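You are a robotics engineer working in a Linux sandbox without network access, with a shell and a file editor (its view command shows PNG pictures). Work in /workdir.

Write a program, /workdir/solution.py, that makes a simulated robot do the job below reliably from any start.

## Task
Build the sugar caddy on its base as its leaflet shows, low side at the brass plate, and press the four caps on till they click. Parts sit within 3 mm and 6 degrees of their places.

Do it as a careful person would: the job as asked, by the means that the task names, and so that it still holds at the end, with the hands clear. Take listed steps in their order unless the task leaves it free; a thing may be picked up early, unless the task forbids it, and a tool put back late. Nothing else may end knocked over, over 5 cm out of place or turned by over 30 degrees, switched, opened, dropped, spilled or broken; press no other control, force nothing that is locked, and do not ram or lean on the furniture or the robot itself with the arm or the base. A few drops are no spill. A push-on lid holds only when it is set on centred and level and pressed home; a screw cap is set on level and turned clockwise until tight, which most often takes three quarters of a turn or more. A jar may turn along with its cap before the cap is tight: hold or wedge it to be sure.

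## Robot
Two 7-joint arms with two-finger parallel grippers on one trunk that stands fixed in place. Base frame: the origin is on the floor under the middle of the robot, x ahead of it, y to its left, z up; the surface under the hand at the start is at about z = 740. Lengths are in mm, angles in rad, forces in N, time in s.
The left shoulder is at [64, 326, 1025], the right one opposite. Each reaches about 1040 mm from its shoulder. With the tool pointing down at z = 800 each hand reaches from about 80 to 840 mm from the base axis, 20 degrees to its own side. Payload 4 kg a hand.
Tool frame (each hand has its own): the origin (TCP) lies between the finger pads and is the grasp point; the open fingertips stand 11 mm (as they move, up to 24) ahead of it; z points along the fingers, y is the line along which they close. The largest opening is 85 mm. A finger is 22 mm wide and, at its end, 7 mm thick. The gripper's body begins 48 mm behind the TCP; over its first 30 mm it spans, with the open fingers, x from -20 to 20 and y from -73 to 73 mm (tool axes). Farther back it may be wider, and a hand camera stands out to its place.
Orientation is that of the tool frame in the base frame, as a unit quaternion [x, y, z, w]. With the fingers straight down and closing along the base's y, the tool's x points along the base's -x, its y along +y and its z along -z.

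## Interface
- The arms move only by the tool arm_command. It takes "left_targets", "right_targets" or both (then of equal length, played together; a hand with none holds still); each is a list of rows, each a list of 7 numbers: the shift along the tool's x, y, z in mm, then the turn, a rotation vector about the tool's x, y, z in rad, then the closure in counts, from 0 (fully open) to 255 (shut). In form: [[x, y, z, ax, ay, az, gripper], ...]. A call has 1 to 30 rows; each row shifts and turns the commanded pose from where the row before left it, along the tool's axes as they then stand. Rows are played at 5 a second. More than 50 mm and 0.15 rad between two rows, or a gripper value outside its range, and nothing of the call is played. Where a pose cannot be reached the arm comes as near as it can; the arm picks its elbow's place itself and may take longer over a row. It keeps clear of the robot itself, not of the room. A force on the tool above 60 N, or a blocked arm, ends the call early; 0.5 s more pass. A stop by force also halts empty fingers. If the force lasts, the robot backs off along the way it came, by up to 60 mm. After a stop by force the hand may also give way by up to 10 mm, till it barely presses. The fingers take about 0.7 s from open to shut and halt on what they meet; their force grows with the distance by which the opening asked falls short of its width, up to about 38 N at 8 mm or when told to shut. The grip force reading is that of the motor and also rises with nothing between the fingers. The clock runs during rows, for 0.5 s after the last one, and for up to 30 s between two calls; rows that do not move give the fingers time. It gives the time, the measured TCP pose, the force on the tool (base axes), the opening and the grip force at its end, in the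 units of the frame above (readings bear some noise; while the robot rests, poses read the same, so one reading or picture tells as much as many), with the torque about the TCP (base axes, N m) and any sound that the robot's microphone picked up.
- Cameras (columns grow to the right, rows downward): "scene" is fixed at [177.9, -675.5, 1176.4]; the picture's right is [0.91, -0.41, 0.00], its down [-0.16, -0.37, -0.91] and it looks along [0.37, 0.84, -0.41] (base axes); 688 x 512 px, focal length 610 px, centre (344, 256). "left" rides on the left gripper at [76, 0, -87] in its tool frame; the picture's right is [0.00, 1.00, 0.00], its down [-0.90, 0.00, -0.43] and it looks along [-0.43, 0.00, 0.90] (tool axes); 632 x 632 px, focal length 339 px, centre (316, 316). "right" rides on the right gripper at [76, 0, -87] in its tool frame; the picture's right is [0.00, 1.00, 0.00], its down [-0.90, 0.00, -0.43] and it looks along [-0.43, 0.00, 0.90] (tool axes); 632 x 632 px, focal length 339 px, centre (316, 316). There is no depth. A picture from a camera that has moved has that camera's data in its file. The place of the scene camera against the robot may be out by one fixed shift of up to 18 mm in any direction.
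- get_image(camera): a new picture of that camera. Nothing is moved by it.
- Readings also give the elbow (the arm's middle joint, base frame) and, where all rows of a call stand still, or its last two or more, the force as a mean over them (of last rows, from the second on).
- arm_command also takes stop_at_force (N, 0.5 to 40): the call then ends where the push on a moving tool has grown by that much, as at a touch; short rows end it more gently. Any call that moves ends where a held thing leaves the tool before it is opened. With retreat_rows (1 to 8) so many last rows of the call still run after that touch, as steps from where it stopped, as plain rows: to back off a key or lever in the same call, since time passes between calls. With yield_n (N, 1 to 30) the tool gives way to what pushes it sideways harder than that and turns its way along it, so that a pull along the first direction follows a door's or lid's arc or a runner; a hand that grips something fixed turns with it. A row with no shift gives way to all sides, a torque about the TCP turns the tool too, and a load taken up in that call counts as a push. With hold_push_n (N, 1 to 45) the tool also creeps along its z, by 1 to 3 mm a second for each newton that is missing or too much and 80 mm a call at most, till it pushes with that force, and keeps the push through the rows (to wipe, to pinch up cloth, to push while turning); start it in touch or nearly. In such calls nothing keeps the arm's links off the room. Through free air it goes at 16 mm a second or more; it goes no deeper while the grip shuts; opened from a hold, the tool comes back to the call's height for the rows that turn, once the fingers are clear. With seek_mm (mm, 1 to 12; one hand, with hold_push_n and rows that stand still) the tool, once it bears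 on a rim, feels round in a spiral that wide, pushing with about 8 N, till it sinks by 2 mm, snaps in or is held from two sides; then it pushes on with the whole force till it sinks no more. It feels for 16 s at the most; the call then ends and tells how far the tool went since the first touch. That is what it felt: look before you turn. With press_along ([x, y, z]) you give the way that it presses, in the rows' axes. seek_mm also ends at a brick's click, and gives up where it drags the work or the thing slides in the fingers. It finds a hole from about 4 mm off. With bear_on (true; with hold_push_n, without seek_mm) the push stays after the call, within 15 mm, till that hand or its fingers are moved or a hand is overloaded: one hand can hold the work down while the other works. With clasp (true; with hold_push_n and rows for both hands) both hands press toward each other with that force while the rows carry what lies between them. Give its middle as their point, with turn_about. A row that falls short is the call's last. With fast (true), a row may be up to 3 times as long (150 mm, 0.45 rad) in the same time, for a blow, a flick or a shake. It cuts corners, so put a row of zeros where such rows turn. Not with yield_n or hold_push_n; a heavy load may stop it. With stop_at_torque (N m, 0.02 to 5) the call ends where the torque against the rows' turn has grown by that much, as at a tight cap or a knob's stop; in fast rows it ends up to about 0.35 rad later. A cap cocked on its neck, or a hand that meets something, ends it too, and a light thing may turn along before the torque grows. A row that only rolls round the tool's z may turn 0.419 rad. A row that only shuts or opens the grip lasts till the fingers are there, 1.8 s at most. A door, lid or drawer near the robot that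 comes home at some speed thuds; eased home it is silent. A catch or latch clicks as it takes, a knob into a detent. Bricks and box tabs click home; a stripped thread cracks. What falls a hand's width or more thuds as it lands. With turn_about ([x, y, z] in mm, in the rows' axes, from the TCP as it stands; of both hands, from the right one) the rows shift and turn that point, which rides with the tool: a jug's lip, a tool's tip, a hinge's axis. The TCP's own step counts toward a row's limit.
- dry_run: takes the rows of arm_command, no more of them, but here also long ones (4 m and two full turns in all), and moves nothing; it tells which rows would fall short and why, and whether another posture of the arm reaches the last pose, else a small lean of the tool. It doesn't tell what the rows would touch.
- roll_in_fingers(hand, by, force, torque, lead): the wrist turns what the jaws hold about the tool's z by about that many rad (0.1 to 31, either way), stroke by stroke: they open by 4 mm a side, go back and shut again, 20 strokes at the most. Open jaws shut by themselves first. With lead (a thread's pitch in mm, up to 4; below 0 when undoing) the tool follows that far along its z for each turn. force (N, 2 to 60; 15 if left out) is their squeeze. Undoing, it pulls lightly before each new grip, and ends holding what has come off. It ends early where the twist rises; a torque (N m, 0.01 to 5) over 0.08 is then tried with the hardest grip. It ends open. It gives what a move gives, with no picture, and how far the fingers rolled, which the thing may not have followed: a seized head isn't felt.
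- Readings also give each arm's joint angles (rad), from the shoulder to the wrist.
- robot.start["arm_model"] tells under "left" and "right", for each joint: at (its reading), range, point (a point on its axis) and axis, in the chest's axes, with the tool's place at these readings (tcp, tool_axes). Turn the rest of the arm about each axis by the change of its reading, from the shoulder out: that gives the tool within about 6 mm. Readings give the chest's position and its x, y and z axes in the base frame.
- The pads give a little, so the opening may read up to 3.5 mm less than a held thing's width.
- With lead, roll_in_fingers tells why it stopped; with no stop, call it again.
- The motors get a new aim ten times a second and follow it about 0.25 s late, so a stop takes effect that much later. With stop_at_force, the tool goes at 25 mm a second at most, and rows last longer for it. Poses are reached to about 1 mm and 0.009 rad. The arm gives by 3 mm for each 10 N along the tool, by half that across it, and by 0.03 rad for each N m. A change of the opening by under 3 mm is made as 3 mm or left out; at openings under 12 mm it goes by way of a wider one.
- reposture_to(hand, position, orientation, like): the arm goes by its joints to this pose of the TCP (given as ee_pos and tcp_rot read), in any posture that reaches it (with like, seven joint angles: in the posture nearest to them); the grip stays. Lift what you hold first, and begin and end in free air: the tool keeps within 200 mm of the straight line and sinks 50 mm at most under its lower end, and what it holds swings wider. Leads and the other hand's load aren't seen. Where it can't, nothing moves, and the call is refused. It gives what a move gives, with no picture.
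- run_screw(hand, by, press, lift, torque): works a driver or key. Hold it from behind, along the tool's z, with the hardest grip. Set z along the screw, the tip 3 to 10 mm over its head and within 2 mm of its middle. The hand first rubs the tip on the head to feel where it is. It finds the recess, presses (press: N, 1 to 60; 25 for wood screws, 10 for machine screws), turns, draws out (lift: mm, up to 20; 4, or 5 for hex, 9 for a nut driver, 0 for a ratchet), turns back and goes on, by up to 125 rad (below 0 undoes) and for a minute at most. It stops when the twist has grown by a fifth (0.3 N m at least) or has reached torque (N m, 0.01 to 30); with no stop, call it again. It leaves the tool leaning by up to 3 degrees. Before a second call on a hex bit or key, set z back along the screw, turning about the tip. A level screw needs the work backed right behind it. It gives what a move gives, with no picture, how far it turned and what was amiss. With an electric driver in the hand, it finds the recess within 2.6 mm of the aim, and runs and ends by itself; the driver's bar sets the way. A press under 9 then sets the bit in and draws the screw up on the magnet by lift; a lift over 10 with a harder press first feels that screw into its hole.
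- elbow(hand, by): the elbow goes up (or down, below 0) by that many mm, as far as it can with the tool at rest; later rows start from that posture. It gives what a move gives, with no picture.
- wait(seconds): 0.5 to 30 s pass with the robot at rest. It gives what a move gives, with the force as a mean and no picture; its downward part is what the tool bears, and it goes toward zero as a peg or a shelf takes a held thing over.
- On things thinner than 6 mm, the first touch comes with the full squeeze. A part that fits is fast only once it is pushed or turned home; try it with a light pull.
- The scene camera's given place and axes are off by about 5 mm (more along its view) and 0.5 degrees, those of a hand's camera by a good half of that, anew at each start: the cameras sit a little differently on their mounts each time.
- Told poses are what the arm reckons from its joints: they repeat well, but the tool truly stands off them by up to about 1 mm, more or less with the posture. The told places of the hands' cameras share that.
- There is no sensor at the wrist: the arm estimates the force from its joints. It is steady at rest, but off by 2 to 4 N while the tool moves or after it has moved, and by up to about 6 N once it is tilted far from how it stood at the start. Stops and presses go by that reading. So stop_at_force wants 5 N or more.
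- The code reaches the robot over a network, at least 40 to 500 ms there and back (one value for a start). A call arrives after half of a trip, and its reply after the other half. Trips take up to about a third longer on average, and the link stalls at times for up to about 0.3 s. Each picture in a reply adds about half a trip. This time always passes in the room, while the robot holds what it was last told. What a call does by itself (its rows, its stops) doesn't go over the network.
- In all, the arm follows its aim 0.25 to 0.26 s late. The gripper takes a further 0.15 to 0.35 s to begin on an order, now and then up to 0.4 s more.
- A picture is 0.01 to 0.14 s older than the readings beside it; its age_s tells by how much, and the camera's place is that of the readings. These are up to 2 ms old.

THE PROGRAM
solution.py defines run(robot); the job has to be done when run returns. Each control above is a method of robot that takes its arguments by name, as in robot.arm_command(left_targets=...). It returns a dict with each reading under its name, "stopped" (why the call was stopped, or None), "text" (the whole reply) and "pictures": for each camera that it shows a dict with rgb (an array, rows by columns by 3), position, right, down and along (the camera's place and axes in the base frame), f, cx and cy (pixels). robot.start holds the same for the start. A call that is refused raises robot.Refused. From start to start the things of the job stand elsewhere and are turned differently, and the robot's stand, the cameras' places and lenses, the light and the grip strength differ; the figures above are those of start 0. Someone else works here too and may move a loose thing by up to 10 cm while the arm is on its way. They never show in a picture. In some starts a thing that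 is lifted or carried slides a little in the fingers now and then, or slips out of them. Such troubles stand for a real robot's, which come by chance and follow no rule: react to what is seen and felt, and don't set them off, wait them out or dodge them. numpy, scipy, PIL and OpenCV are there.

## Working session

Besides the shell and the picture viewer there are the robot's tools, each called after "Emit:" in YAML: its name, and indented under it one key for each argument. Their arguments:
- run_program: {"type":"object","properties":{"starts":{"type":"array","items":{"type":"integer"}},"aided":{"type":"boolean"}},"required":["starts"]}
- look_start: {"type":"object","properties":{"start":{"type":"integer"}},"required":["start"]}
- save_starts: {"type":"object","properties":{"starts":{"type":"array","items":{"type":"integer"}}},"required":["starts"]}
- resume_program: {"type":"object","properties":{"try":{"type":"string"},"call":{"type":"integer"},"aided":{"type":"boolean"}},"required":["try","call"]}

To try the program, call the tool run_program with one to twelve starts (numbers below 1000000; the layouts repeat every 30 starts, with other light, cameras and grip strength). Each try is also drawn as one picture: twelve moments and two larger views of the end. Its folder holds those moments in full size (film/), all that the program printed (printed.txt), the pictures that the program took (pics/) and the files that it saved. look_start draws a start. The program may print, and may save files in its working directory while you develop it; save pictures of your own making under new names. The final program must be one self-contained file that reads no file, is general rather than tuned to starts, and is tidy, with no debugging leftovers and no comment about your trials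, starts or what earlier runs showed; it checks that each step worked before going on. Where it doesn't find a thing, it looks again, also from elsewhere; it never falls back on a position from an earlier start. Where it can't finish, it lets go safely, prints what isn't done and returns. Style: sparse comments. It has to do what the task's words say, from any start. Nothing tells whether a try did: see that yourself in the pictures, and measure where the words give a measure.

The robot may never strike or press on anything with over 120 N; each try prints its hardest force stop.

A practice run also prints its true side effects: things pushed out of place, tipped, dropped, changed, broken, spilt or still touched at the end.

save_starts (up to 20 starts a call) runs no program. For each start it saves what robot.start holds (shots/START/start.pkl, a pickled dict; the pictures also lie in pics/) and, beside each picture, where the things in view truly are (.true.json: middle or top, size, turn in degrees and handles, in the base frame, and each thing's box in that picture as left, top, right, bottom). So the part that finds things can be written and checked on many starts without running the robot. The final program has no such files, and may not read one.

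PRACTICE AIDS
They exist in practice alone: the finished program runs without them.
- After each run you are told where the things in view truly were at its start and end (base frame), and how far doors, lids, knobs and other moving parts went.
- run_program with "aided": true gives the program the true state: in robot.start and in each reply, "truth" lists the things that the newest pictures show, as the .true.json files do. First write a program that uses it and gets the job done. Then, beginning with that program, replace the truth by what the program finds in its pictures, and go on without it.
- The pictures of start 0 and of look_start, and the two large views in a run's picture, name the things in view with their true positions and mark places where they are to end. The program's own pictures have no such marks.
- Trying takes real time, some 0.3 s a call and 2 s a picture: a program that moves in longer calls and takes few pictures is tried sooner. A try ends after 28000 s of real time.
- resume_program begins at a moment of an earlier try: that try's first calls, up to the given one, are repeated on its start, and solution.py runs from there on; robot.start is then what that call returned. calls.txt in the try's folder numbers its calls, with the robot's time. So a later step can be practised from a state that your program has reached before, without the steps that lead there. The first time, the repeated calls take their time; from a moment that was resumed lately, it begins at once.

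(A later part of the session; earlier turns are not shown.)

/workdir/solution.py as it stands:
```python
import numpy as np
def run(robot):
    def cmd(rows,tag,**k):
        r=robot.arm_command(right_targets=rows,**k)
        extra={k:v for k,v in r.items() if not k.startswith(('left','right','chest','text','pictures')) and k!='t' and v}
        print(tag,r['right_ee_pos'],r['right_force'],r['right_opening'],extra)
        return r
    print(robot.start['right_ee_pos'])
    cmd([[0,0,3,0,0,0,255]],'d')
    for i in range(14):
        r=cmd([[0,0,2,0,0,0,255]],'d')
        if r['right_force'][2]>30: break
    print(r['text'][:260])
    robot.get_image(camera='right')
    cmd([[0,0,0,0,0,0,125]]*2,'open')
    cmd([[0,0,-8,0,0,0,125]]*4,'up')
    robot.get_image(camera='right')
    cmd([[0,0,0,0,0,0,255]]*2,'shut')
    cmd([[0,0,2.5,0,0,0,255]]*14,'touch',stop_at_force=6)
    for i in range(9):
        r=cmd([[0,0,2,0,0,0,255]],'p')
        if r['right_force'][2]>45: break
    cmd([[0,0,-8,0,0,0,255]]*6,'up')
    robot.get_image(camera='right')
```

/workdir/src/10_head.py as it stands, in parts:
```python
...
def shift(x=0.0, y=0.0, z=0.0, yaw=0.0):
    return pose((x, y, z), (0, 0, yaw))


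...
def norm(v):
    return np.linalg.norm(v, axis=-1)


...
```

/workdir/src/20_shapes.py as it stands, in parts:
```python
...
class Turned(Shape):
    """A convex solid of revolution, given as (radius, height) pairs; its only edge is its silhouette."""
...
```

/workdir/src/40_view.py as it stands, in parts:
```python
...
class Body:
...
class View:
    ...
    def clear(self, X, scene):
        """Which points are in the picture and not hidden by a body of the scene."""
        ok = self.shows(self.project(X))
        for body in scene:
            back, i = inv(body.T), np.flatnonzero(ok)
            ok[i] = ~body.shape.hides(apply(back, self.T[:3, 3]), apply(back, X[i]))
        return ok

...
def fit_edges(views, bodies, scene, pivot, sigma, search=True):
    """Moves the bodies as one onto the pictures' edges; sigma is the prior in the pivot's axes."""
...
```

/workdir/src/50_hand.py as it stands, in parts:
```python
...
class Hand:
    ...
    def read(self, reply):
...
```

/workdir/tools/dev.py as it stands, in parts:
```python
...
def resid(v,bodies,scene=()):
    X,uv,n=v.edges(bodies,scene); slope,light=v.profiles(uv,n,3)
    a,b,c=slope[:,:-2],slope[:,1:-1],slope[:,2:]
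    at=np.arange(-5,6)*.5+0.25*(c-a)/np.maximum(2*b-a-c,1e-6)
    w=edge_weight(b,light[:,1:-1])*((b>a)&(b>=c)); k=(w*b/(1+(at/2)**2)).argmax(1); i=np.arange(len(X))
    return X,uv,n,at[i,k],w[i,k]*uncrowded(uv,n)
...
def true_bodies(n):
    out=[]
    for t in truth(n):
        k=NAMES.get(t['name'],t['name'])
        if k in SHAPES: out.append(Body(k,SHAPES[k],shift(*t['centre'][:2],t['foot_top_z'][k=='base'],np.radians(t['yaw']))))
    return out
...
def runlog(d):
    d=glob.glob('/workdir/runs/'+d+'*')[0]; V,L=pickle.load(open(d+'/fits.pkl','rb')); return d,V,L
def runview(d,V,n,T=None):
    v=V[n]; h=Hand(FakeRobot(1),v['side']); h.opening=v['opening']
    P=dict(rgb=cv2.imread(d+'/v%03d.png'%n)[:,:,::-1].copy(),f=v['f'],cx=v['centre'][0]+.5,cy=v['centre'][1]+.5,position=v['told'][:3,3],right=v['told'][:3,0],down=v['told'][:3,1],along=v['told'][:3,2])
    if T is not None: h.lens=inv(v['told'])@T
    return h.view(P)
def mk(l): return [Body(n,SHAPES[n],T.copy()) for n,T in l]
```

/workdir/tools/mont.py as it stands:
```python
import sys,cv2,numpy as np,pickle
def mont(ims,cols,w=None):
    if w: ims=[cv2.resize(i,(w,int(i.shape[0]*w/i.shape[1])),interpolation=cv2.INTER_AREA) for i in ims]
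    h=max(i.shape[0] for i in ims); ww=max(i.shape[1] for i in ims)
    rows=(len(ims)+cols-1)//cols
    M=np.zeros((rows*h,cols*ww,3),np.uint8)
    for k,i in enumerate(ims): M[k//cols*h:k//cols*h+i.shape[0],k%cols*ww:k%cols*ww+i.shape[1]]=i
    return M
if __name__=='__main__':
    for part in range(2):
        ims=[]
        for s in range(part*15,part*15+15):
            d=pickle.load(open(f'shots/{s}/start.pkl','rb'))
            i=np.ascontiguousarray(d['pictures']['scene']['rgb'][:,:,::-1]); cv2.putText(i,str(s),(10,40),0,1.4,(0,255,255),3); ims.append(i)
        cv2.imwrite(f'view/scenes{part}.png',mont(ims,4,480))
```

```bash
cd /workdir && cat > /tmp/t13.py <<'E'
exec(open('tools/dev.py').read())
d,V,L=runlog('013')
obs=[]
for l in L:
    if l['bodies'][0][0]=='cap' and l['n'] in (115,116,123):
        obs.append((runview(d,V,l['n'],l['T']),l['bodies'][0][1],mk(l['scene']),740))
l=[l for l in L if l['n']==122][0]; v=runview(d,V,122,l['T']); T=[T for n,T in l['bodies'] if n=='cap'][0]; obs.append((v,T,[],T[2,3]+1))
for n in (1,2,3,4,5):
    l=[l for l in L if l['n']==n]
    v=runview(d,V,n,V[n]['told']@inv(V[117 if V[n]['side']=='right' else 123]['told'])@[l for l in L if l['n']==(117 if V[n]['side']=='right' else 123)][0]['T'])
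    for p in ((286,-82),(288,-254),(456,-94)):
        if v.clear(np.array([[*p,748.]]),true_bodies(4))[0]: obs.append((v,shift(*p,740),true_bodies(4),740))
print(len(obs))
def trial(prof):
    S=Turned(prof); out=[]
    for v,T,sc,z in obs:
        b=Body('cap',S,shift(T[0,3],T[1,3],z)); fit_edges([v],[b],sc,b.T,(2,2,.01,1e-4,1e-4,1e-4))
        X,uv,n,r,w=resid(v,[b],sc); sg=np.sign(((uv-uv.mean(0))*n).sum(1)); k=norm(X[0]-v.T[:3,3])/v.f
        out.append((np.median(r*sg)*k,np.sqrt(np.mean(np.minimum(r*r,4)))*k))
    return np.array(out)
for prof in ([(14.4,0),(15,.8),(15,11),(12.5,14)],[(14,0),(15,1),(15,9),(13.5,12),(10,14)],[(14,0),(15,1),(15,7),(13.5,10.5),(10,13),(4,14)],[(14,0),(14.7,1),(14.7,9),(13.5,12),(10,14)],[(13,0),(15,2),(15,8),(13,11.5),(9,14)],[(14.4,0),(14.5,.8),(14.5,11),(12,14)]):
    o=trial(prof); print(prof); print('  ',o[:,0].round(2)); print('  ',o[:,1].round(2))
E
python3 /tmp/t13.py; python3 tools/fits.py 013 2.0 4 78:200,0,430,520 85:200,0,430,520 121:220,240,420,460 122:500,0,632,130
```

```text
4
[(14.4, 0), (15, 0.8), (15, 11), (12.5, 14)]
   [-0.49 -0.1  -0.35 -0.05]
   [0.7  0.55 0.65 0.82]
[(14, 0), (15, 1), (15, 9), (13.5, 12), (10, 14)]
   [-0.19 -0.18 -0.15 -0.06]
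   [0.22 0.28 0.19 0.29]
[(14, 0), (15, 1), (15, 7), (13.5, 10.5), (10, 13), (4, 14)]
   [0.09 0.01 0.1  0.07]
   [0.21 0.23 0.25 0.3 ]
[(14, 0), (14.7, 1), (14.7, 9), (13.5, 12), (10, 14)]
   [ 0.02 -0.02  0.05  0.05]
   [0.24 0.11 0.15 0.23]
[(13, 0), (15, 2), (15, 8), (13, 11.5), (9, 14)]
   [0.12 0.02 0.13 0.07]
   [0.24 0.22 0.22 0.35]
[(14.4, 0), (14.5, 0.8), (14.5, 11), (12, 14)]
   [-0.14 -0.21 -0.08 -0.07]
   [0.28 0.25 0.19 0.53]
```

View /workdir/view/a.png

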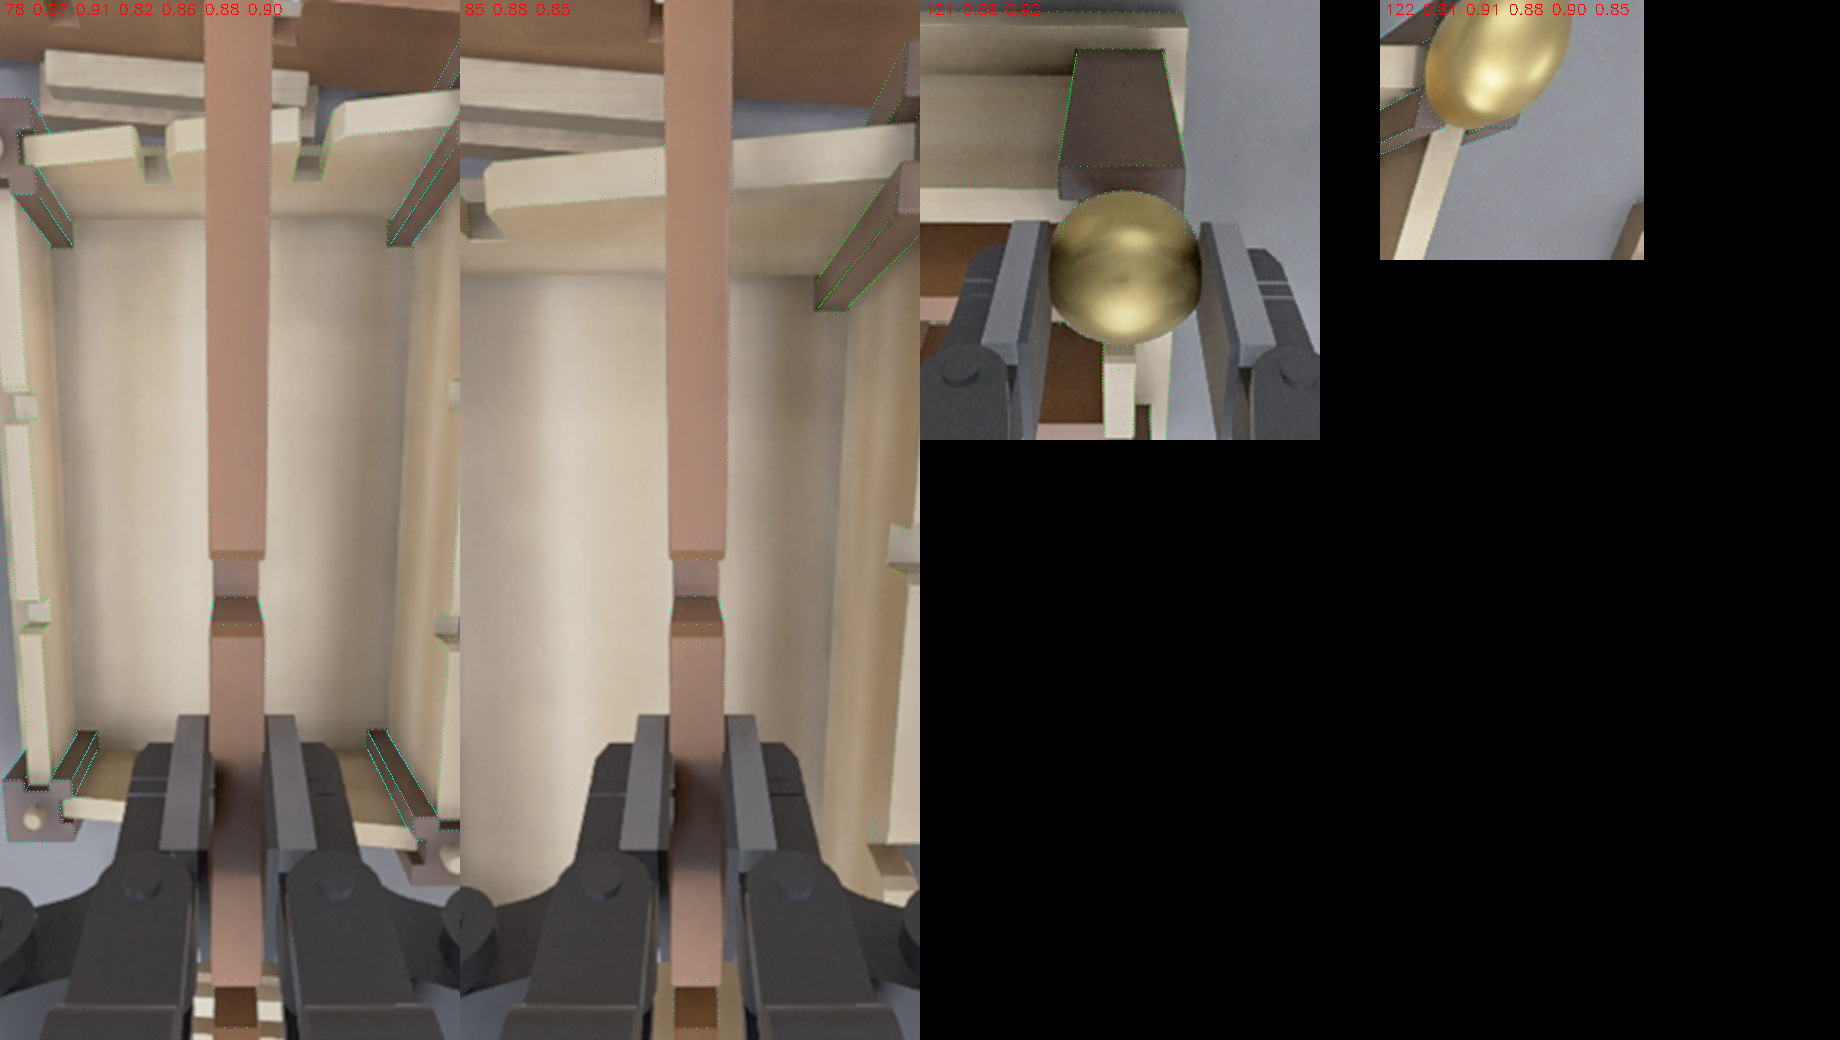

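```bash
cd /workdir && python3 tools/fits.py 013 3.0 6 48:270,10,370,350 57:270,10,370,350 65:270,150,370,490 74:270,150,370,490 85:270,200,370,540 105:270,60,370,400
```

```text
(no output)
```

View /workdir/view/a.png

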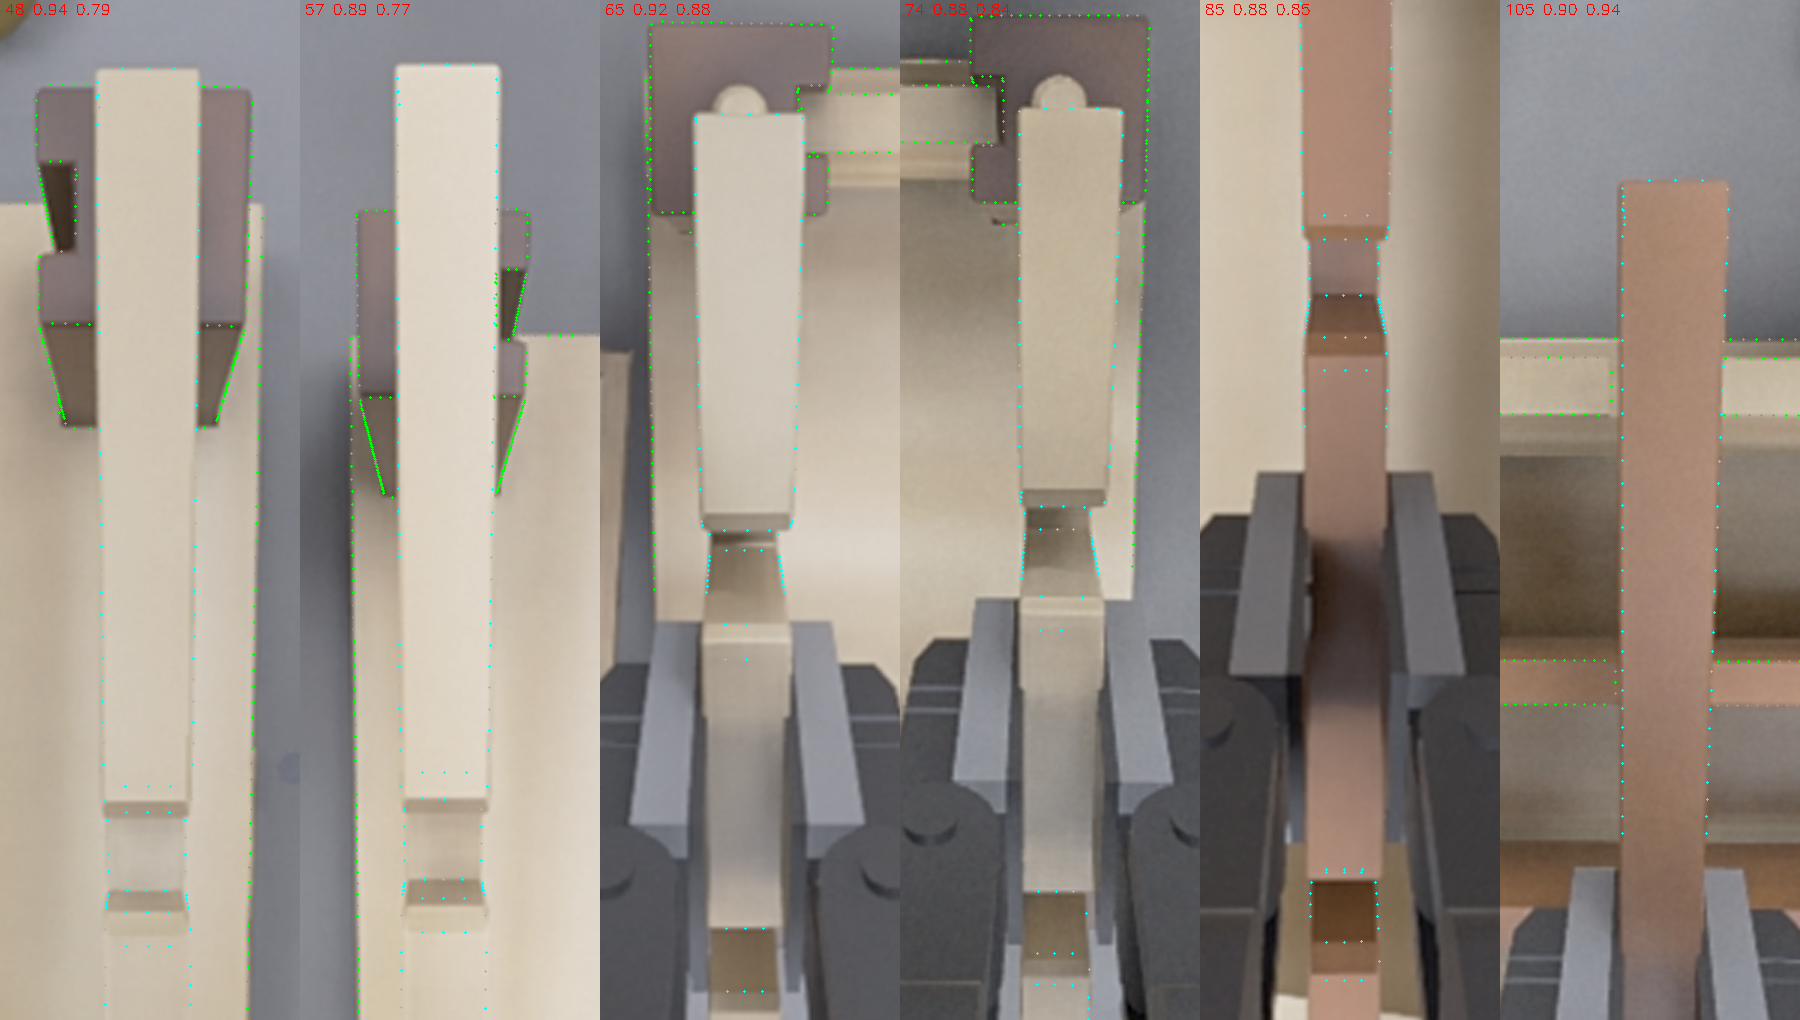

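```bash
cd /workdir; ls; ls src tools; wc -l src/*; cat tools/build.sh; cat src/10_head.py src/20_shapes.py src/30_kit.py
```

```text
__pycache__
pics
runs
shots
solution.py
src
start0
tools
view
src:
10_head.py
20_shapes.py
30_kit.py
40_view.py
50_hand.py
60_find.py
70_plan.py
80_job.py
90_main.py
dev_extra.py

tools:
base_lib.py
build.sh
dev.py
fits.py
mont.py
rect.py
show.py
summ.py
   60 src/10_head.py
  108 src/20_shapes.py
   90 src/30_kit.py
  170 src/40_view.py
  176 src/50_hand.py
  172 src/60_find.py
   90 src/70_plan.py
  328 src/80_job.py
    9 src/90_main.py
   34 src/dev_extra.py
 1237 total
#!/bin/bash
cd /workdir
if [ "$1" = final ]; then cat src/[0-9]*.py | grep -v '# DEV$' > solution.py; else cat src/[0-9]*.py > solution.py; [ -f src/dev_extra.py ] && cat src/dev_extra.py >> solution.py; fi
python3 -m py_compile solution.py && wc -l solution.py
"""Builds the sugar caddy. Lengths in mm, angles in rad, poses as 4x4 matrices in the base frame."""
import itertools

import cv2
import numpy as np
from scipy import ndimage
from scipy.optimize import least_squares
from scipy.spatial import cKDTree
from scipy.spatial.transform import Rotation

PI = np.pi


# ---------------------------------------------------------------- poses

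def pose(p=(0, 0, 0), rot=(0, 0, 0)):
    T = np.eye(4)
    T[:3, :3] = Rotation.from_rotvec(np.array(rot, float)).as_matrix()
    T[:3, 3] = p
    return T


def shift(x=0.0, y=0.0, z=0.0, yaw=0.0):
    return pose((x, y, z), (0, 0, yaw))


def twist(v):
    return pose(v[:3], v[3:])


def untwist(T):
    return np.r_[T[:3, 3], Rotation.from_matrix(T[:3, :3]).as_rotvec()]


def inv(T):
    out = np.eye(4)
    out[:3, :3] = T[:3, :3].T
    out[:3, 3] = -T[:3, :3].T @ T[:3, 3]
    return out


def apply(T, X):
    return np.asarray(X, float) @ T[:3, :3].T + T[:3, 3]


def yaw_of(T):
    return np.arctan2(T[1, 0], T[0, 0])


def wrap(a):
    return (a + PI) % (2 * PI) - PI


def norm(v):
    return np.linalg.norm(v, axis=-1)


def cross2(a, b):
    return a[..., 0] * b[..., 1] - a[..., 1] * b[..., 0]


# ---------------------------------------------------------------- shapes

class Shape:
    """A union of prisms (rings, low, high) along one axis, with sample points on its creases."""

    def __init__(self, prisms, axis=2, step=2.0, plain=()):
        self.order = [0, 1, 2] if axis == 2 else [0, 2, 1] if axis == 1 else [1, 2, 0]
        self.prisms = []
        edges = []
        for k, (rings, lo, hi) in enumerate(list(prisms) + list(plain)):
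            a = np.vstack(rings).astype(float)
            b = np.vstack([np.roll(r, -1, axis=0) for r in rings]).astype(float)
            self.prisms.append((a, b, lo, hi))
            if k < len(prisms):
                for p, q in zip(a, b):
                    edges += [((*p, lo), (*q, lo)), ((*p, hi), (*q, hi)), ((*p, lo), (*p, hi))]
        back = np.argsort(self.order)
        self.corners = np.vstack([np.c_[a, np.full(len(a), h)] for a, _, lo, hi in self.prisms
                                  for h in (lo, hi)])[:, back]
        self.low, self.high = self.corners.min(0), self.corners.max(0)
        if edges:
            self.sample(np.array(edges)[..., back], step)

    def sample(self, edges, step):
        points, dirs = [], []
        for p, q in edges:
            length = norm(q - p)
            if length > 3.5:
                n = max(1, int((length - 2.4) / step + 0.5))
                s = 1.2 + (np.arange(n) + 0.5) * (length - 2.4) / n
                points.append(p + s[:, None] * (q - p) / length)
                dirs.append(np.tile((q - p) / length, (n, 1)))
        points, dirs = np.vstack(points), np.vstack(dirs)
        u = np.cross(dirs, (0.31, 0.53, 0.79))
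        u /= norm(u)[:, None]
        a = np.arange(24)[:, None, None] * PI / 12
        around = np.cos(a) * u + np.sin(a) * np.cross(dirs, u)
        solid = self.contains((points + 0.2 * around).reshape(-1, 3)).reshape(24, -1)
        share = solid.mean(0)
        keep = (abs(share - 0.5) > 0.1) & (share < 0.95)
        out = -(around * solid[..., None]).sum(0)[keep]
        self.points, self.dirs = points[keep], dirs[keep]
        self.out, self.convex = out / norm(out)[:, None], share[keep] < 0.5

    @staticmethod
    def in_rings(a, b, p):
        x, y = p[:, :1], p[:, 1:2]
        spans = (a[:, 1] > y) != (b[:, 1] > y)
        at = a[:, 0] + (y - a[:, 1]) * (b[:, 0] - a[:, 0]) / (b[:, 1] - a[:, 1] + 1e-12)
        return (spans & (x < at)).sum(1) % 2 == 1

    def contains(self, X):
        X = X[:, self.order]
        inside = np.zeros(len(X), bool)
        for a, b, lo, hi in self.prisms:
            inside |= (X[:, 2] > lo) & (X[:, 2] < hi) & self.in_rings(a, b, X)
        return inside

    def hides(self, eye, X):
        """Which lines of sight from eye to X pass through the shape."""
        d = X - eye + 1e-9
        t = (np.array([self.low, self.high])[:, None] - eye) / d
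        near = np.flatnonzero(np.maximum(t.min(0).max(1), 0) < np.minimum(t.max(0).min(1), 1))
        eye, d = eye[self.order], d[near][:, self.order]
        hit = np.zeros(len(X), bool)
        for a, b, lo, hi in self.prisms if len(near) else ():
            t = np.sort((np.array([lo, hi]) - eye[2]) / d[:, 2:], axis=1).clip(0, 1)
            p, r = eye[:2] + t[:, :1] * d[:, :2], (t[:, 1:] - t[:, :1]) * d[:, :2]
            w, e = a - p[:, None], b - a
            den = cross2(r[:, None], e) + 1e-12
            s, u = cross2(w, e) / den, cross2(w, r[:, None]) / den
            cuts = ((s >= 0) & (s <= 1) & (u >= 0) & (u <= 1)).any(1)
            hit[near] |= (t[:, 1] > t[:, 0]) & (cuts | self.in_rings(a, b, p))
        return hit

    def outline(self, eye):
        """Sample points, their directions and their outward directions."""
        return self.points - self.out * self.convex[:, None] * ROUNDING, self.dirs, self.out


class Turned(Shape):
    """A convex solid of revolution, given as (radius, height) pairs; its only edge is its silhouette."""

    def __init__(self, profile):
        radius, height = np.max(profile, axis=0)
        super().__init__([], plain=[([circle(radius - 1.5, 16)], 1, height - 2)])
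        self.corners = np.vstack([np.c_[circle(r, 120), np.full(120, z)] for r, z in profile])
        self.low, self.high = self.corners.min(0), self.corners.max(0)

    def outline(self, eye):
        ahead = (self.low + self.high) / 2 - eye
        ahead /= norm(ahead)
        u = np.cross(ahead, (0.79, 0.53, 0.31))
        across = np.array([u, np.cross(ahead, u)]) / norm(u)
        rays, out = self.corners - eye, circle(1, 60) @ across
        outermost = (rays @ out.T / (rays @ ahead)[:, None]).argmax(0)
        return self.corners[outermost], np.cross(ahead, out), out


def box(x0, x1, y0, y1):
    return np.array([(x0, y0), (x1, y0), (x1, y1), (x0, y1)], float)


def circle(r, n=12):
    a = np.arange(n) * 2 * PI / n
    return r * np.c_[np.cos(a), np.sin(a)]


# ---------------------------------------------------------------- the kit

TABLE, ROUNDING = 740.0, 0.15
HALF_X, HALF_Y = 118.0, 78.0
SOCKET, SOCKET_DEPTH, BASE_THICK = 29.2, 12.0, 20.0
NOTCH_X, NOTCH_Y, SLOT, THICK = 39.3, 26.0, 10.2, 9.0


def base_shape():
    rim, h = box(-140, 140, -100, 100), SOCKET / 2
    holes = [box(x - h, x + h, y - h, y + h) for x in (-HALF_X, HALF_X) for y in (-HALF_Y, HALF_Y)]
    return Shape([([rim], -BASE_THICK, -SOCKET_DEPTH), ([rim] + holes, -SOCKET_DEPTH, 0)], step=3.0)


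def post_shape(height):
    g = SLOT / 2
    grooved = [(-14, -14), (14, -14), (14, -g), (9, -g), (9, g), (14, g), (14, 14),
               (g, 14), (g, 9), (-g, 9), (-g, 14), (-14, 14)]
    return Shape([([box(-14, 14, -14, 14)], 0, SOCKET_DEPTH), ([np.array(grooved)], SOCKET_DEPTH, height)],
                 step=1.5, plain=[([circle(4.6)], height, height + 8.5)])


def top_line(half, height, slope, notches, floor):
    """A board's top edge from +x to -x, with chamfered notches."""
    g, c = SLOT / 2, 3.0
    line = [(half, height + slope * half)]
    for x in notches:
        line += [(x + g + c, height + slope * (x + g + c)), (x + g, height + slope * (x + g) - c), (x + g, floor),
                 (x - g, floor), (x - g, height + slope * (x - g) - c), (x - g - c, height + slope * (x - g - c))]
    return line + [(-half, height - slope * half)]


def foot_line(half, slots=(), depth=0.0):
    """A board's lower edge from -x to +x, with chamfered corners and slots."""
    g, c = SLOT / 2, 2.0
    line = [(-half, c), (c - half, 0)]
    for x in slots:
        line += [(x - g - c, 0), (x - g, c), (x - g, depth), (x + g, depth), (x + g, c), (x + g + c, 0)]
    return line + [(half - c, 0), (half, c)]


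def board(outline):
    return Shape([([np.array(outline, float)], -THICK / 2, THICK / 2)], axis=1)


SLOPE = 32 / (2 * HALF_Y)
SHAPES = {
    "base": base_shape(),
    "short post": post_shape(64.0),
    "tall post": post_shape(96.0),
    "cap": Turned([(14.4, 0), (15, 0.8), (15, 11), (12.5, 14)]),
    "front board": board(foot_line(108.5) + top_line(108.5, 46, 0, (NOTCH_X, -NOTCH_X), 32)),
    "back board": board(foot_line(108.5) + top_line(108.5, 78, 0, (NOTCH_X, -NOTCH_X), 64)),
    "end board": board(foot_line(68.5) + top_line(68.5, 62, SLOPE, (NOTCH_Y, -NOTCH_Y), 36)),
    "long divider": board([(-122.5, 36), (-112.5, 36)] + foot_line(112.5) + [(112.5, 36), (122.5, 36)]
                          + top_line(122.5, 50, 0, (NOTCH_X, -NOTCH_X), 25)),
    "sloped divider": board([(-82.5, 32), (-72.5, 32)] + foot_line(72.5, (-NOTCH_Y, NOTCH_Y), 25)
                            + [(72.5, 61), (82.5, 61)] + top_line(82.5, 62, SLOPE, (), 0)),
}
RACK_FLOOR, RACK_PITCH = TABLE + 12, 48.0
RACKS = (("long divider", "back board", "long divider", "front board"),
         ("sloped divider", "end board", "sloped divider", "end board"))


def top_of(name, x=0.0):
    """The height of a part's top, dowel aside, at x along it."""
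    if name in ("end board", "sloped divider"):
        return 62 + SLOPE * x
    return {"short post": 64.0, "tall post": 96.0}.get(name, SHAPES[name].high[2])


def corners(z_front, z_back, sides):
    """Poses at the base's corners, turned so that a post's grooves face its neighbours."""
    yaws = {(-1, -1): 0, (1, -1): PI / 2, (1, 1): PI, (-1, 1): -PI / 2}
    return [shift(x * HALF_X, y * HALF_Y, z_back if y > 0 else z_front, yaw)
            for (x, y), yaw in yaws.items() if y in sides]


# The leaflet's steps: a part, its places on the base (the plate is at -y), and the height at which it enters.
STEPS = (
    ("short post", corners(-SOCKET_DEPTH, -SOCKET_DEPTH, [-1]), SOCKET_DEPTH),
    ("tall post", corners(-SOCKET_DEPTH, -SOCKET_DEPTH, [1]), SOCKET_DEPTH),
    ("front board", [shift(y=-HALF_Y)], 52),
    ("back board", [shift(y=HALF_Y)], 84),
    ("end board", [shift(x=x, yaw=PI / 2) for x in (-HALF_X, HALF_X)], 84),
    ("long divider", [shift(y=y) for y in (-NOTCH_Y, NOTCH_Y)], 70),
    ("sloped divider", [shift(x=x, yaw=PI / 2) for x in (-NOTCH_X, NOTCH_X)], 78),
    ("cap", corners(52, 84, [-1, 1]), 8),
)
```

```bash
cd /workdir; cat src/40_view.py src/50_hand.py
```

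```text
# ---------------------------------------------------------------- pictures and edge fitting

class Body:
    def __init__(self, name, shape, T=None):
        self.name, self.shape, self.T = name, shape, T


class View:
    """One picture with its camera pose; `blocked` marks the pixels that the gripper covers."""

    def __init__(self, picture, T, blocked=None):
        self.T, self.f = T, picture["f"]
        self.centre = np.array([picture["cx"], picture["cy"]]) - 0.5
        self.rgb = picture["rgb"]
        self.smooth = cv2.GaussianBlur(self.rgb.astype(np.float32), (0, 0), 0.7)
        self.size = np.array(self.rgb.shape[1::-1])
        self.blocked = np.zeros(self.rgb.shape[:2], bool) if blocked is None else blocked
        self.masks = None

    def project(self, X):
        q = apply(inv(self.T), X)
        return q[..., :2] / np.maximum(q[..., 2:], 1e-3) * self.f + self.centre

    def on_plane(self, uv, z):
        ray = np.concatenate([(uv - self.centre) / self.f, np.ones_like(uv[..., :1])], -1) @ self.T[:3, :3].T
        return self.T[:3, 3] + ray * (z - self.T[2, 3]) / ray[..., 2:]

    def shows(self, uv, margin=3):
        ok = ((uv > margin) & (uv < self.size - 1 - margin)).all(-1)
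        i = np.where(ok[..., None], uv, 0).round().astype(int)
        return ok & ~self.blocked[i[..., 1], i[..., 0]]

    def read(self, uv, image=None):
        image = self.smooth if image is None else image
        flat = np.clip(uv, -10, 2000).reshape(-1, 2).astype(np.float32)
        n = len(flat)
        grid = np.concatenate([flat, np.zeros((-n % 512 + 512, 2), np.float32)]).reshape(-1, 512, 2)
        out = cv2.remap(image, grid, None, cv2.INTER_LINEAR, borderMode=cv2.BORDER_REPLICATE)
        return out.reshape(-1, *image.shape[2:])[:n].reshape(uv.shape[:-1] + image.shape[2:])

    def clear(self, X, scene):
        """Which points are in the picture and not hidden by a body of the scene."""
        ok = self.shows(self.project(X))
        for body in scene:
            back, i = inv(body.T), np.flatnonzero(ok)
            ok[i] = ~body.shape.hides(apply(back, self.T[:3, 3]), apply(back, X[i]))
        return ok

    def edges(self, bodies, scene):
        """The visible edge samples of the bodies: points, pixels, image normals."""
        found = []
        for body in bodies:
            X, d, out = body.shape.outline(apply(inv(body.T), self.T[:3, 3]))
            R = body.T[:3, :3]
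            found.append((apply(body.T, X), d @ R.T, out @ R.T))
        X, d, out = (np.vstack(v) for v in zip(*found))
        ok = self.clear(X + 0.45 * out, list(bodies) + [b for b in scene if b not in bodies])
        X, d = X[ok], d[ok]
        uv = self.project(X)
        along = self.project(X + 0.5 * d) - uv
        ok = norm(along) > 0.15 * self.f * 0.5 / norm(X - self.T[:3, 3])
        along = along[ok] / norm(along[ok])[:, None]
        return X[ok], uv[ok], along[:, ::-1] * (-1, 1)

    def profiles(self, uv, normal, reach):
        """Edge strength along each normal, every half pixel, and the brightness there."""
        s = np.arange(-2 * reach - 1, 2 * reach + 2) * 0.5
        along = normal[:, ::-1] * (1, -1)
        line = uv[:, None] + s[:, None] * normal[:, None]
        colour = sum(self.read(line + k * along[:, None]) for k in (-1.5, 0, 1.5)) / 3
        slope = norm(colour[:, 2:] - colour[:, :-2])
        return slope * self.shows(line[:, 1:-1], 1), colour[:, 1:-1].mean(-1)

    def jacobian(self, X, normal, pivot):
        """Pixels along the normal for each unit of twist in the pivot's frame."""
        q = apply(inv(self.T), X)
        g = np.c_[normal, -(normal * q[:, :2]).sum(1) / q[:, 2]] * (self.f / q[:, 2:])
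        g = g @ self.T[:3, :3].T @ pivot[:3, :3]
        return np.c_[g, np.cross(apply(inv(pivot), X), g)]


class Fit:
    def __init__(self, move, support, count, info):
        self.move, self.support, self.count, self.info = move, support, count, info


def edge_weight(slope, light):
    c = slope / (light + 25)
    return c * c / (c * c + 0.035 ** 2)


def move_bodies(bodies, M):
    for body in bodies:
        body.T = twist(untwist(M @ body.T))


def search_edges(views, bodies, scene, pivot, sigma):
    """The twist within about 2.5 sigma that lays the most edge samples on picture edges."""
    rows, reach = [], 24
    for view in views:
        X, uv, normal = view.edges(bodies, scene)
        pick = slice(None, None, 1 + len(X) * len(views) // 500)
        slope, light = view.profiles(uv[pick], normal[pick], reach)
        ridge = slope >= ndimage.maximum_filter1d(slope, 3, axis=1)
        rows.append((view.jacobian(X[pick], normal[pick], pivot), edge_weight(slope, light) * ridge))
    J, score = (np.vstack(v) for v in zip(*rows))
    if len(J) < 8:
        return np.zeros(6)
    rng, index = np.random.default_rng(0), np.arange(len(J))
    best, spread = np.zeros((1, 6)), np.array(sigma, float)
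    widest = np.sqrt(((J * spread) ** 2).sum(1).mean())
    for level in range(6):
        blur = max(0.8, 0.3 * widest * 0.55 ** level)
        k = np.arange(-int(6 * blur), int(6 * blur) + 1) * 0.5
        soft = ndimage.grey_dilation(np.log(score + 1e-3), structure=-0.5 * (k[None] / blur) ** 2, mode="nearest")
        soft = np.exp(soft)
        trial = np.repeat(best, 2400 // len(best), 0)
        trial = np.vstack([best, trial + rng.normal(size=trial.shape) * spread])
        at = (2 * (trial @ J.T + reach)).round().clip(0, 4 * reach).astype(int)
        value = soft[index, at].mean(1) - 0.004 * ((trial / sigma) ** 2).sum(1)
        best = trial[np.argsort(-value)[:40 if level < 3 else 8]]
        spread = spread * 0.45
    return best[0]


def fit_edges(views, bodies, scene, pivot, sigma, search=True):
    """Moves the bodies as one onto the pictures' edges; sigma is the prior in the pivot's axes."""
    sigma = np.array(sigma, float)
    total = search_edges(views, bodies, scene, pivot, sigma) if search else np.zeros(6)
    move_bodies(bodies, pivot @ twist(total) @ inv(pivot))
    support, count, info = 0.0, 0, np.zeros((6, 6))
    for widths in ((2.0, 1.5, 1.2), (1.2, 1.0, 0.8), (0.8, 0.7, 0.7)):
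        rows = []
        for view in views:
            X, uv, normal = view.edges(bodies, scene)
            slope, light = view.profiles(uv, normal, 5)
            a, b, c = slope[:, :-2], slope[:, 1:-1], slope[:, 2:]
            at = np.arange(-9, 10) * 0.5 + 0.25 * (c - a) / np.maximum(2 * b - a - c, 1e-6)
            weight = edge_weight(b, light[:, 1:-1]) * ((b > a) & (b >= c) & (a > 0) & (c > 0))
            rows.append((view.jacobian(X, normal, pivot @ twist(total)), at.clip(-9, 9), weight,
                         uncrowded(uv, normal)))
        J, at, weight, alone = (np.concatenate(v) for v in zip(*rows))
        if len(J) < 8:
            break
        step, index = np.zeros(6), np.arange(len(J))
        for width in widths * 2:
            miss = at - (J @ step)[:, None]
            vote = weight / (1 + (miss / width) ** 2) ** 2
            k = vote.argmax(1)
            w = vote[index, k] * alone
            info = J.T @ (J * w[:, None])
            step = np.linalg.solve(info + np.diag(sigma ** -2), J.T @ (w * at[index, k]) - total / sigma ** 2)
        near = (weight * (abs(miss) < 1.3)).max(1)
        support, count = float((near * alone).sum() / alone.sum()), len(J)
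        before, total = twist(total), untwist(twist(total) @ twist(step))
        move_bodies(bodies, pivot @ twist(total) @ inv(before) @ inv(pivot))
    return Fit(total, support, count, info)


def uncrowded(uv, normal):
    """A low weight for samples with another edge of the model running close beside them."""
    weight = np.ones(len(uv))
    if len(uv) > 1:
        i, j = cKDTree(uv).query_pairs(4.5, output_type="ndarray").T
        gap = abs(((uv[i] - uv[j]) * normal[i]).sum(1))
        close = (gap > 0.4) & (gap < 3.2) & (abs((normal[i] * normal[j]).sum(1)) > 0.8)
        weight[i[close]] = weight[j[close]] = 0.1
    return weight


# ---------------------------------------------------------------- the hands

DOWN = pose(rot=(0, PI, 0))
MOUNT = pose((76.2, 0, -86.7), (0, -np.arcsin(0.43), 0)) @ shift(yaw=PI / 2)
WRIST, UPPER_ARM, FOREARM = 309.0, 421.0, 314.0


class Setback(Exception):
    """A step that did not work out."""


def tool_pose(p, heading, tilt=0.0):
    """Fingers down, the camera looking along the heading; tilt raises the camera's side."""
    return shift(*p, heading) @ pose(rot=(0, tilt, 0)) @ DOWN


def heading_of(T):
    return np.arctan2(-T[0, 1], T[1, 1])


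def camera_over(p, heading, tilt):
    """The tool pose that puts the camera at p."""
    T = tool_pose((0, 0, 0), heading, tilt)
    return shift(*(np.array(p) - apply(T, MOUNT[:3, 3]))) @ T


def tip_reach(opening):
    """How far the fingertips stand ahead of the TCP."""
    return np.interp(opening, (0, 18, 30, 42, 55, 70, 85), (24, 23.8, 23.0, 21.7, 19.5, 16, 11))


def gripper_blocks(opening):
    """Convex blocks, as corner points in the tool frame, that cover the fingers and the palm."""
    y, z = opening / 2, tip_reach(opening)
    knuckle = np.interp(opening, (0, 18, 50, 85), (-64, -70, -81, -93))
    outer = np.interp(opening, (0, 18, 50, 85), (63, 67, 73, 73))
    sides = [(11, [(y, z), (y + 7, z), (y + 13, z - 7), (y + 14, z - 40), (y, z - 40)]),
             (14, [(y + 14, z - 40), (y + 33, z - 45), (outer, knuckle), (outer - 20, knuckle - 8), (y, z - 50)]),
             (19.5, [(y + 1, z - 38), (y + 13, z - 38), (26, -85), (2, -85)])]
    blocks = [np.array([(x, s * a, b) for x in (-half, half) for a, b in ring])
              for half, ring in sides for s in (-1, 1)]
    return blocks + [np.array(list(itertools.product((-20, 20), (-24, 24), (-48, -90))), float)]


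def between(A, B, turn=None, step=45.0, swing=0.14):
    """Poses from A (left out) to B, turning about the vertical by `turn` or else the short way."""
    if turn is None:
        turn = wrap(heading_of(B) - heading_of(A))
    rest = untwist(inv(shift(yaw=turn) @ A) @ B)[3:]
    travel = B[:3, 3] - A[:3, 3]
    n = int(max(1, np.ceil(norm(travel) / step), np.ceil((abs(turn) + norm(rest)) / swing)))
    out = []
    for k in np.arange(1, n + 1) / n:
        T = shift(yaw=turn * k) @ A @ pose(rot=rest * k)
        T[:3, 3] = A[:3, 3] + travel * k
        out.append(T)
    return out


def at_height(T, z):
    return shift(z=z - T[2, 3]) @ T


class Hand:
    def __init__(self, robot, side):
        self.robot, self.side = robot, side
        self.sign = 1 if side == "left" else -1
        chest = np.array(robot.start["chest position"])
        self.shoulder = chest + robot.start["arm_model"][side]["point"][1]
        self.lens = np.eye(4)
        self.closure = 0
        self.load, self.hold = None, np.eye(4)
        self.bias = np.zeros(3)
        self.read(robot.start)

    def read(self, reply):
        turn = Rotation.from_quat(reply[self.side + "_tcp_rot"]).as_rotvec()
        self.T = pose(reply[self.side + "_ee_pos"] + self.bias, turn)
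        self.opening = reply[self.side + "_opening"]
        self.force = np.array(reply[self.side + "_force"])
        self.joints = reply[self.side + "_joint angles"]
        self.elbow = np.array(reply[self.side + "_elbow"])
        if self.load:
            self.load.T = self.T @ self.hold
        return reply

    def rows(self, path, start):
        steps = [untwist(inv(A) @ B) for A, B in zip([start] + path[:-1], path)]
        return [[*map(float, step), self.closure] for step in steps]

    def play(self, path, **options):
        """Plays a list of tool poses, taken as steps from the present reading."""
        rows = self.rows(path, self.T)
        for i in range(0, len(rows), 30):
            reply = self.read(self.robot.arm_command(**{self.side + "_targets": rows[i:i + 30]}, **options))
            if reply["stopped"]:
                break
        return reply

    def line(self, T, step=45.0, **options):
        return self.play(between(self.T, T, step=step), **options)

    def trim(self, point, move):
        """A small shift and turn about a point, in base axes.

        The arm skips steps under 1 mm or 0.009 rad, so it swings out and back along the axes concerned."""
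        T = pose(point + move[:3], move[3:]) @ shift(*-point) @ self.T
        step = np.sign(move) * (2.4, 2.4, 0, 0, 0, 0.02)
        self.play([pose(T[:3, 3] - k * step[:3], -k * step[3:]) @ shift(*-T[:3, 3]) @ T for k in (2, 1, 0)])

    def grip(self, opening):
        """Drives the fingers to an opening; 0 shuts them with the full force."""
        self.closure = int(round(np.clip(255 - 3 * opening, 0, 255)))
        return self.play([self.T] * 2)

    def posture(self, T):
        """With the elbow up: the wrist's distance, its bend and roll, and the forearm's bearing."""
        to_wrist = apply(T, (0, 0, -WRIST)) - self.shoulder
        d = norm(to_wrist)
        ahead = to_wrist / d
        up = np.array([0, 0, 1]) - ahead[2] * ahead
        a = np.arccos(np.clip((d * d + UPPER_ARM ** 2 - FOREARM ** 2) / (2 * d * UPPER_ARM), -1, 1))
        forearm = to_wrist - UPPER_ARM * (np.cos(a) * ahead + np.sin(a) * up / norm(up))
        f = forearm @ T[:3, :3] / norm(forearm)
        return d, np.arccos(f[2]), -self.sign * np.arctan2(f[1], f[0]), np.arctan2(to_wrist[1], to_wrist[0])

    def strain(self, T):
        """0 for an easy pose, about 1 for a doubtful one, 10 and more out of reach."""
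        d, bend, roll, _ = self.posture(T)
        return (max(0, (d - 660) / 50) ** 2 + 10 * (d > 728) + max(0, (330 - d) / 50) ** 2
                + max(0, (bend - 1.75) / 0.2) ** 2 + max(0, (abs(roll) - 2.4) / 0.6) ** 2)

    def turns_to(self, T, start, roll, bearing):
        """The turns about the vertical that lead to T, the one that suits the wrist first."""
        _, _, new_roll, new_bearing = self.posture(T)
        wanted = -self.sign * (new_roll - roll) + wrap(new_bearing - bearing)
        short = wrap(heading_of(T) - heading_of(start))
        return sorted((short, short - np.copysign(2 * PI, short)), key=lambda turn: abs(turn - wanted))

    def turns(self, T):
        forearm = apply(self.T, (0, 0, -WRIST)) - self.elbow
        return self.turns_to(T, self.T, self.joints[6], np.arctan2(forearm[1], forearm[0]))

    def reaches(self, path):
        """Asks the robot whether it could follow the path from where it is."""
        path = path[::-1][::len(path) // 30 + 1][::-1]
        try:
            return "every row is in reach" in self.robot.dry_run(
                **{self.side + "_targets": self.rows(path, self.T)})["text"]
        except self.robot.Refused:
            return False

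    def look(self):
        picture = self.robot.get_image(camera=self.side)["pictures"][self.side]
        view = self.view(picture)
        self.bias += view.tool[:3, 3] - self.T[:3, 3]
        self.T = view.tool
        if self.load:
            self.load.T = self.T @ self.hold
        return view

    def view(self, picture):
        axes = np.array([picture["right"], picture["down"], picture["along"]]).T
        told = pose(picture["position"], Rotation.from_matrix(axes).as_rotvec())
        view = View(picture, told @ self.lens)
        view.told, view.tool, view.hand = told, told @ inv(MOUNT), self
        mask = np.zeros(view.blocked.shape, np.uint8)
        for block in gripper_blocks(self.opening):
            block = block.copy()
            block[:, 2] = np.maximum(block[:, 2], -85)
            uv = view.project(apply(view.tool, block))
            cv2.fillConvexPoly(mask, cv2.convexHull(uv.round().astype(np.int32)), 1)
        view.blocked = cv2.dilate(mask, np.ones((7, 7), np.uint8)) > 0
        return view
```

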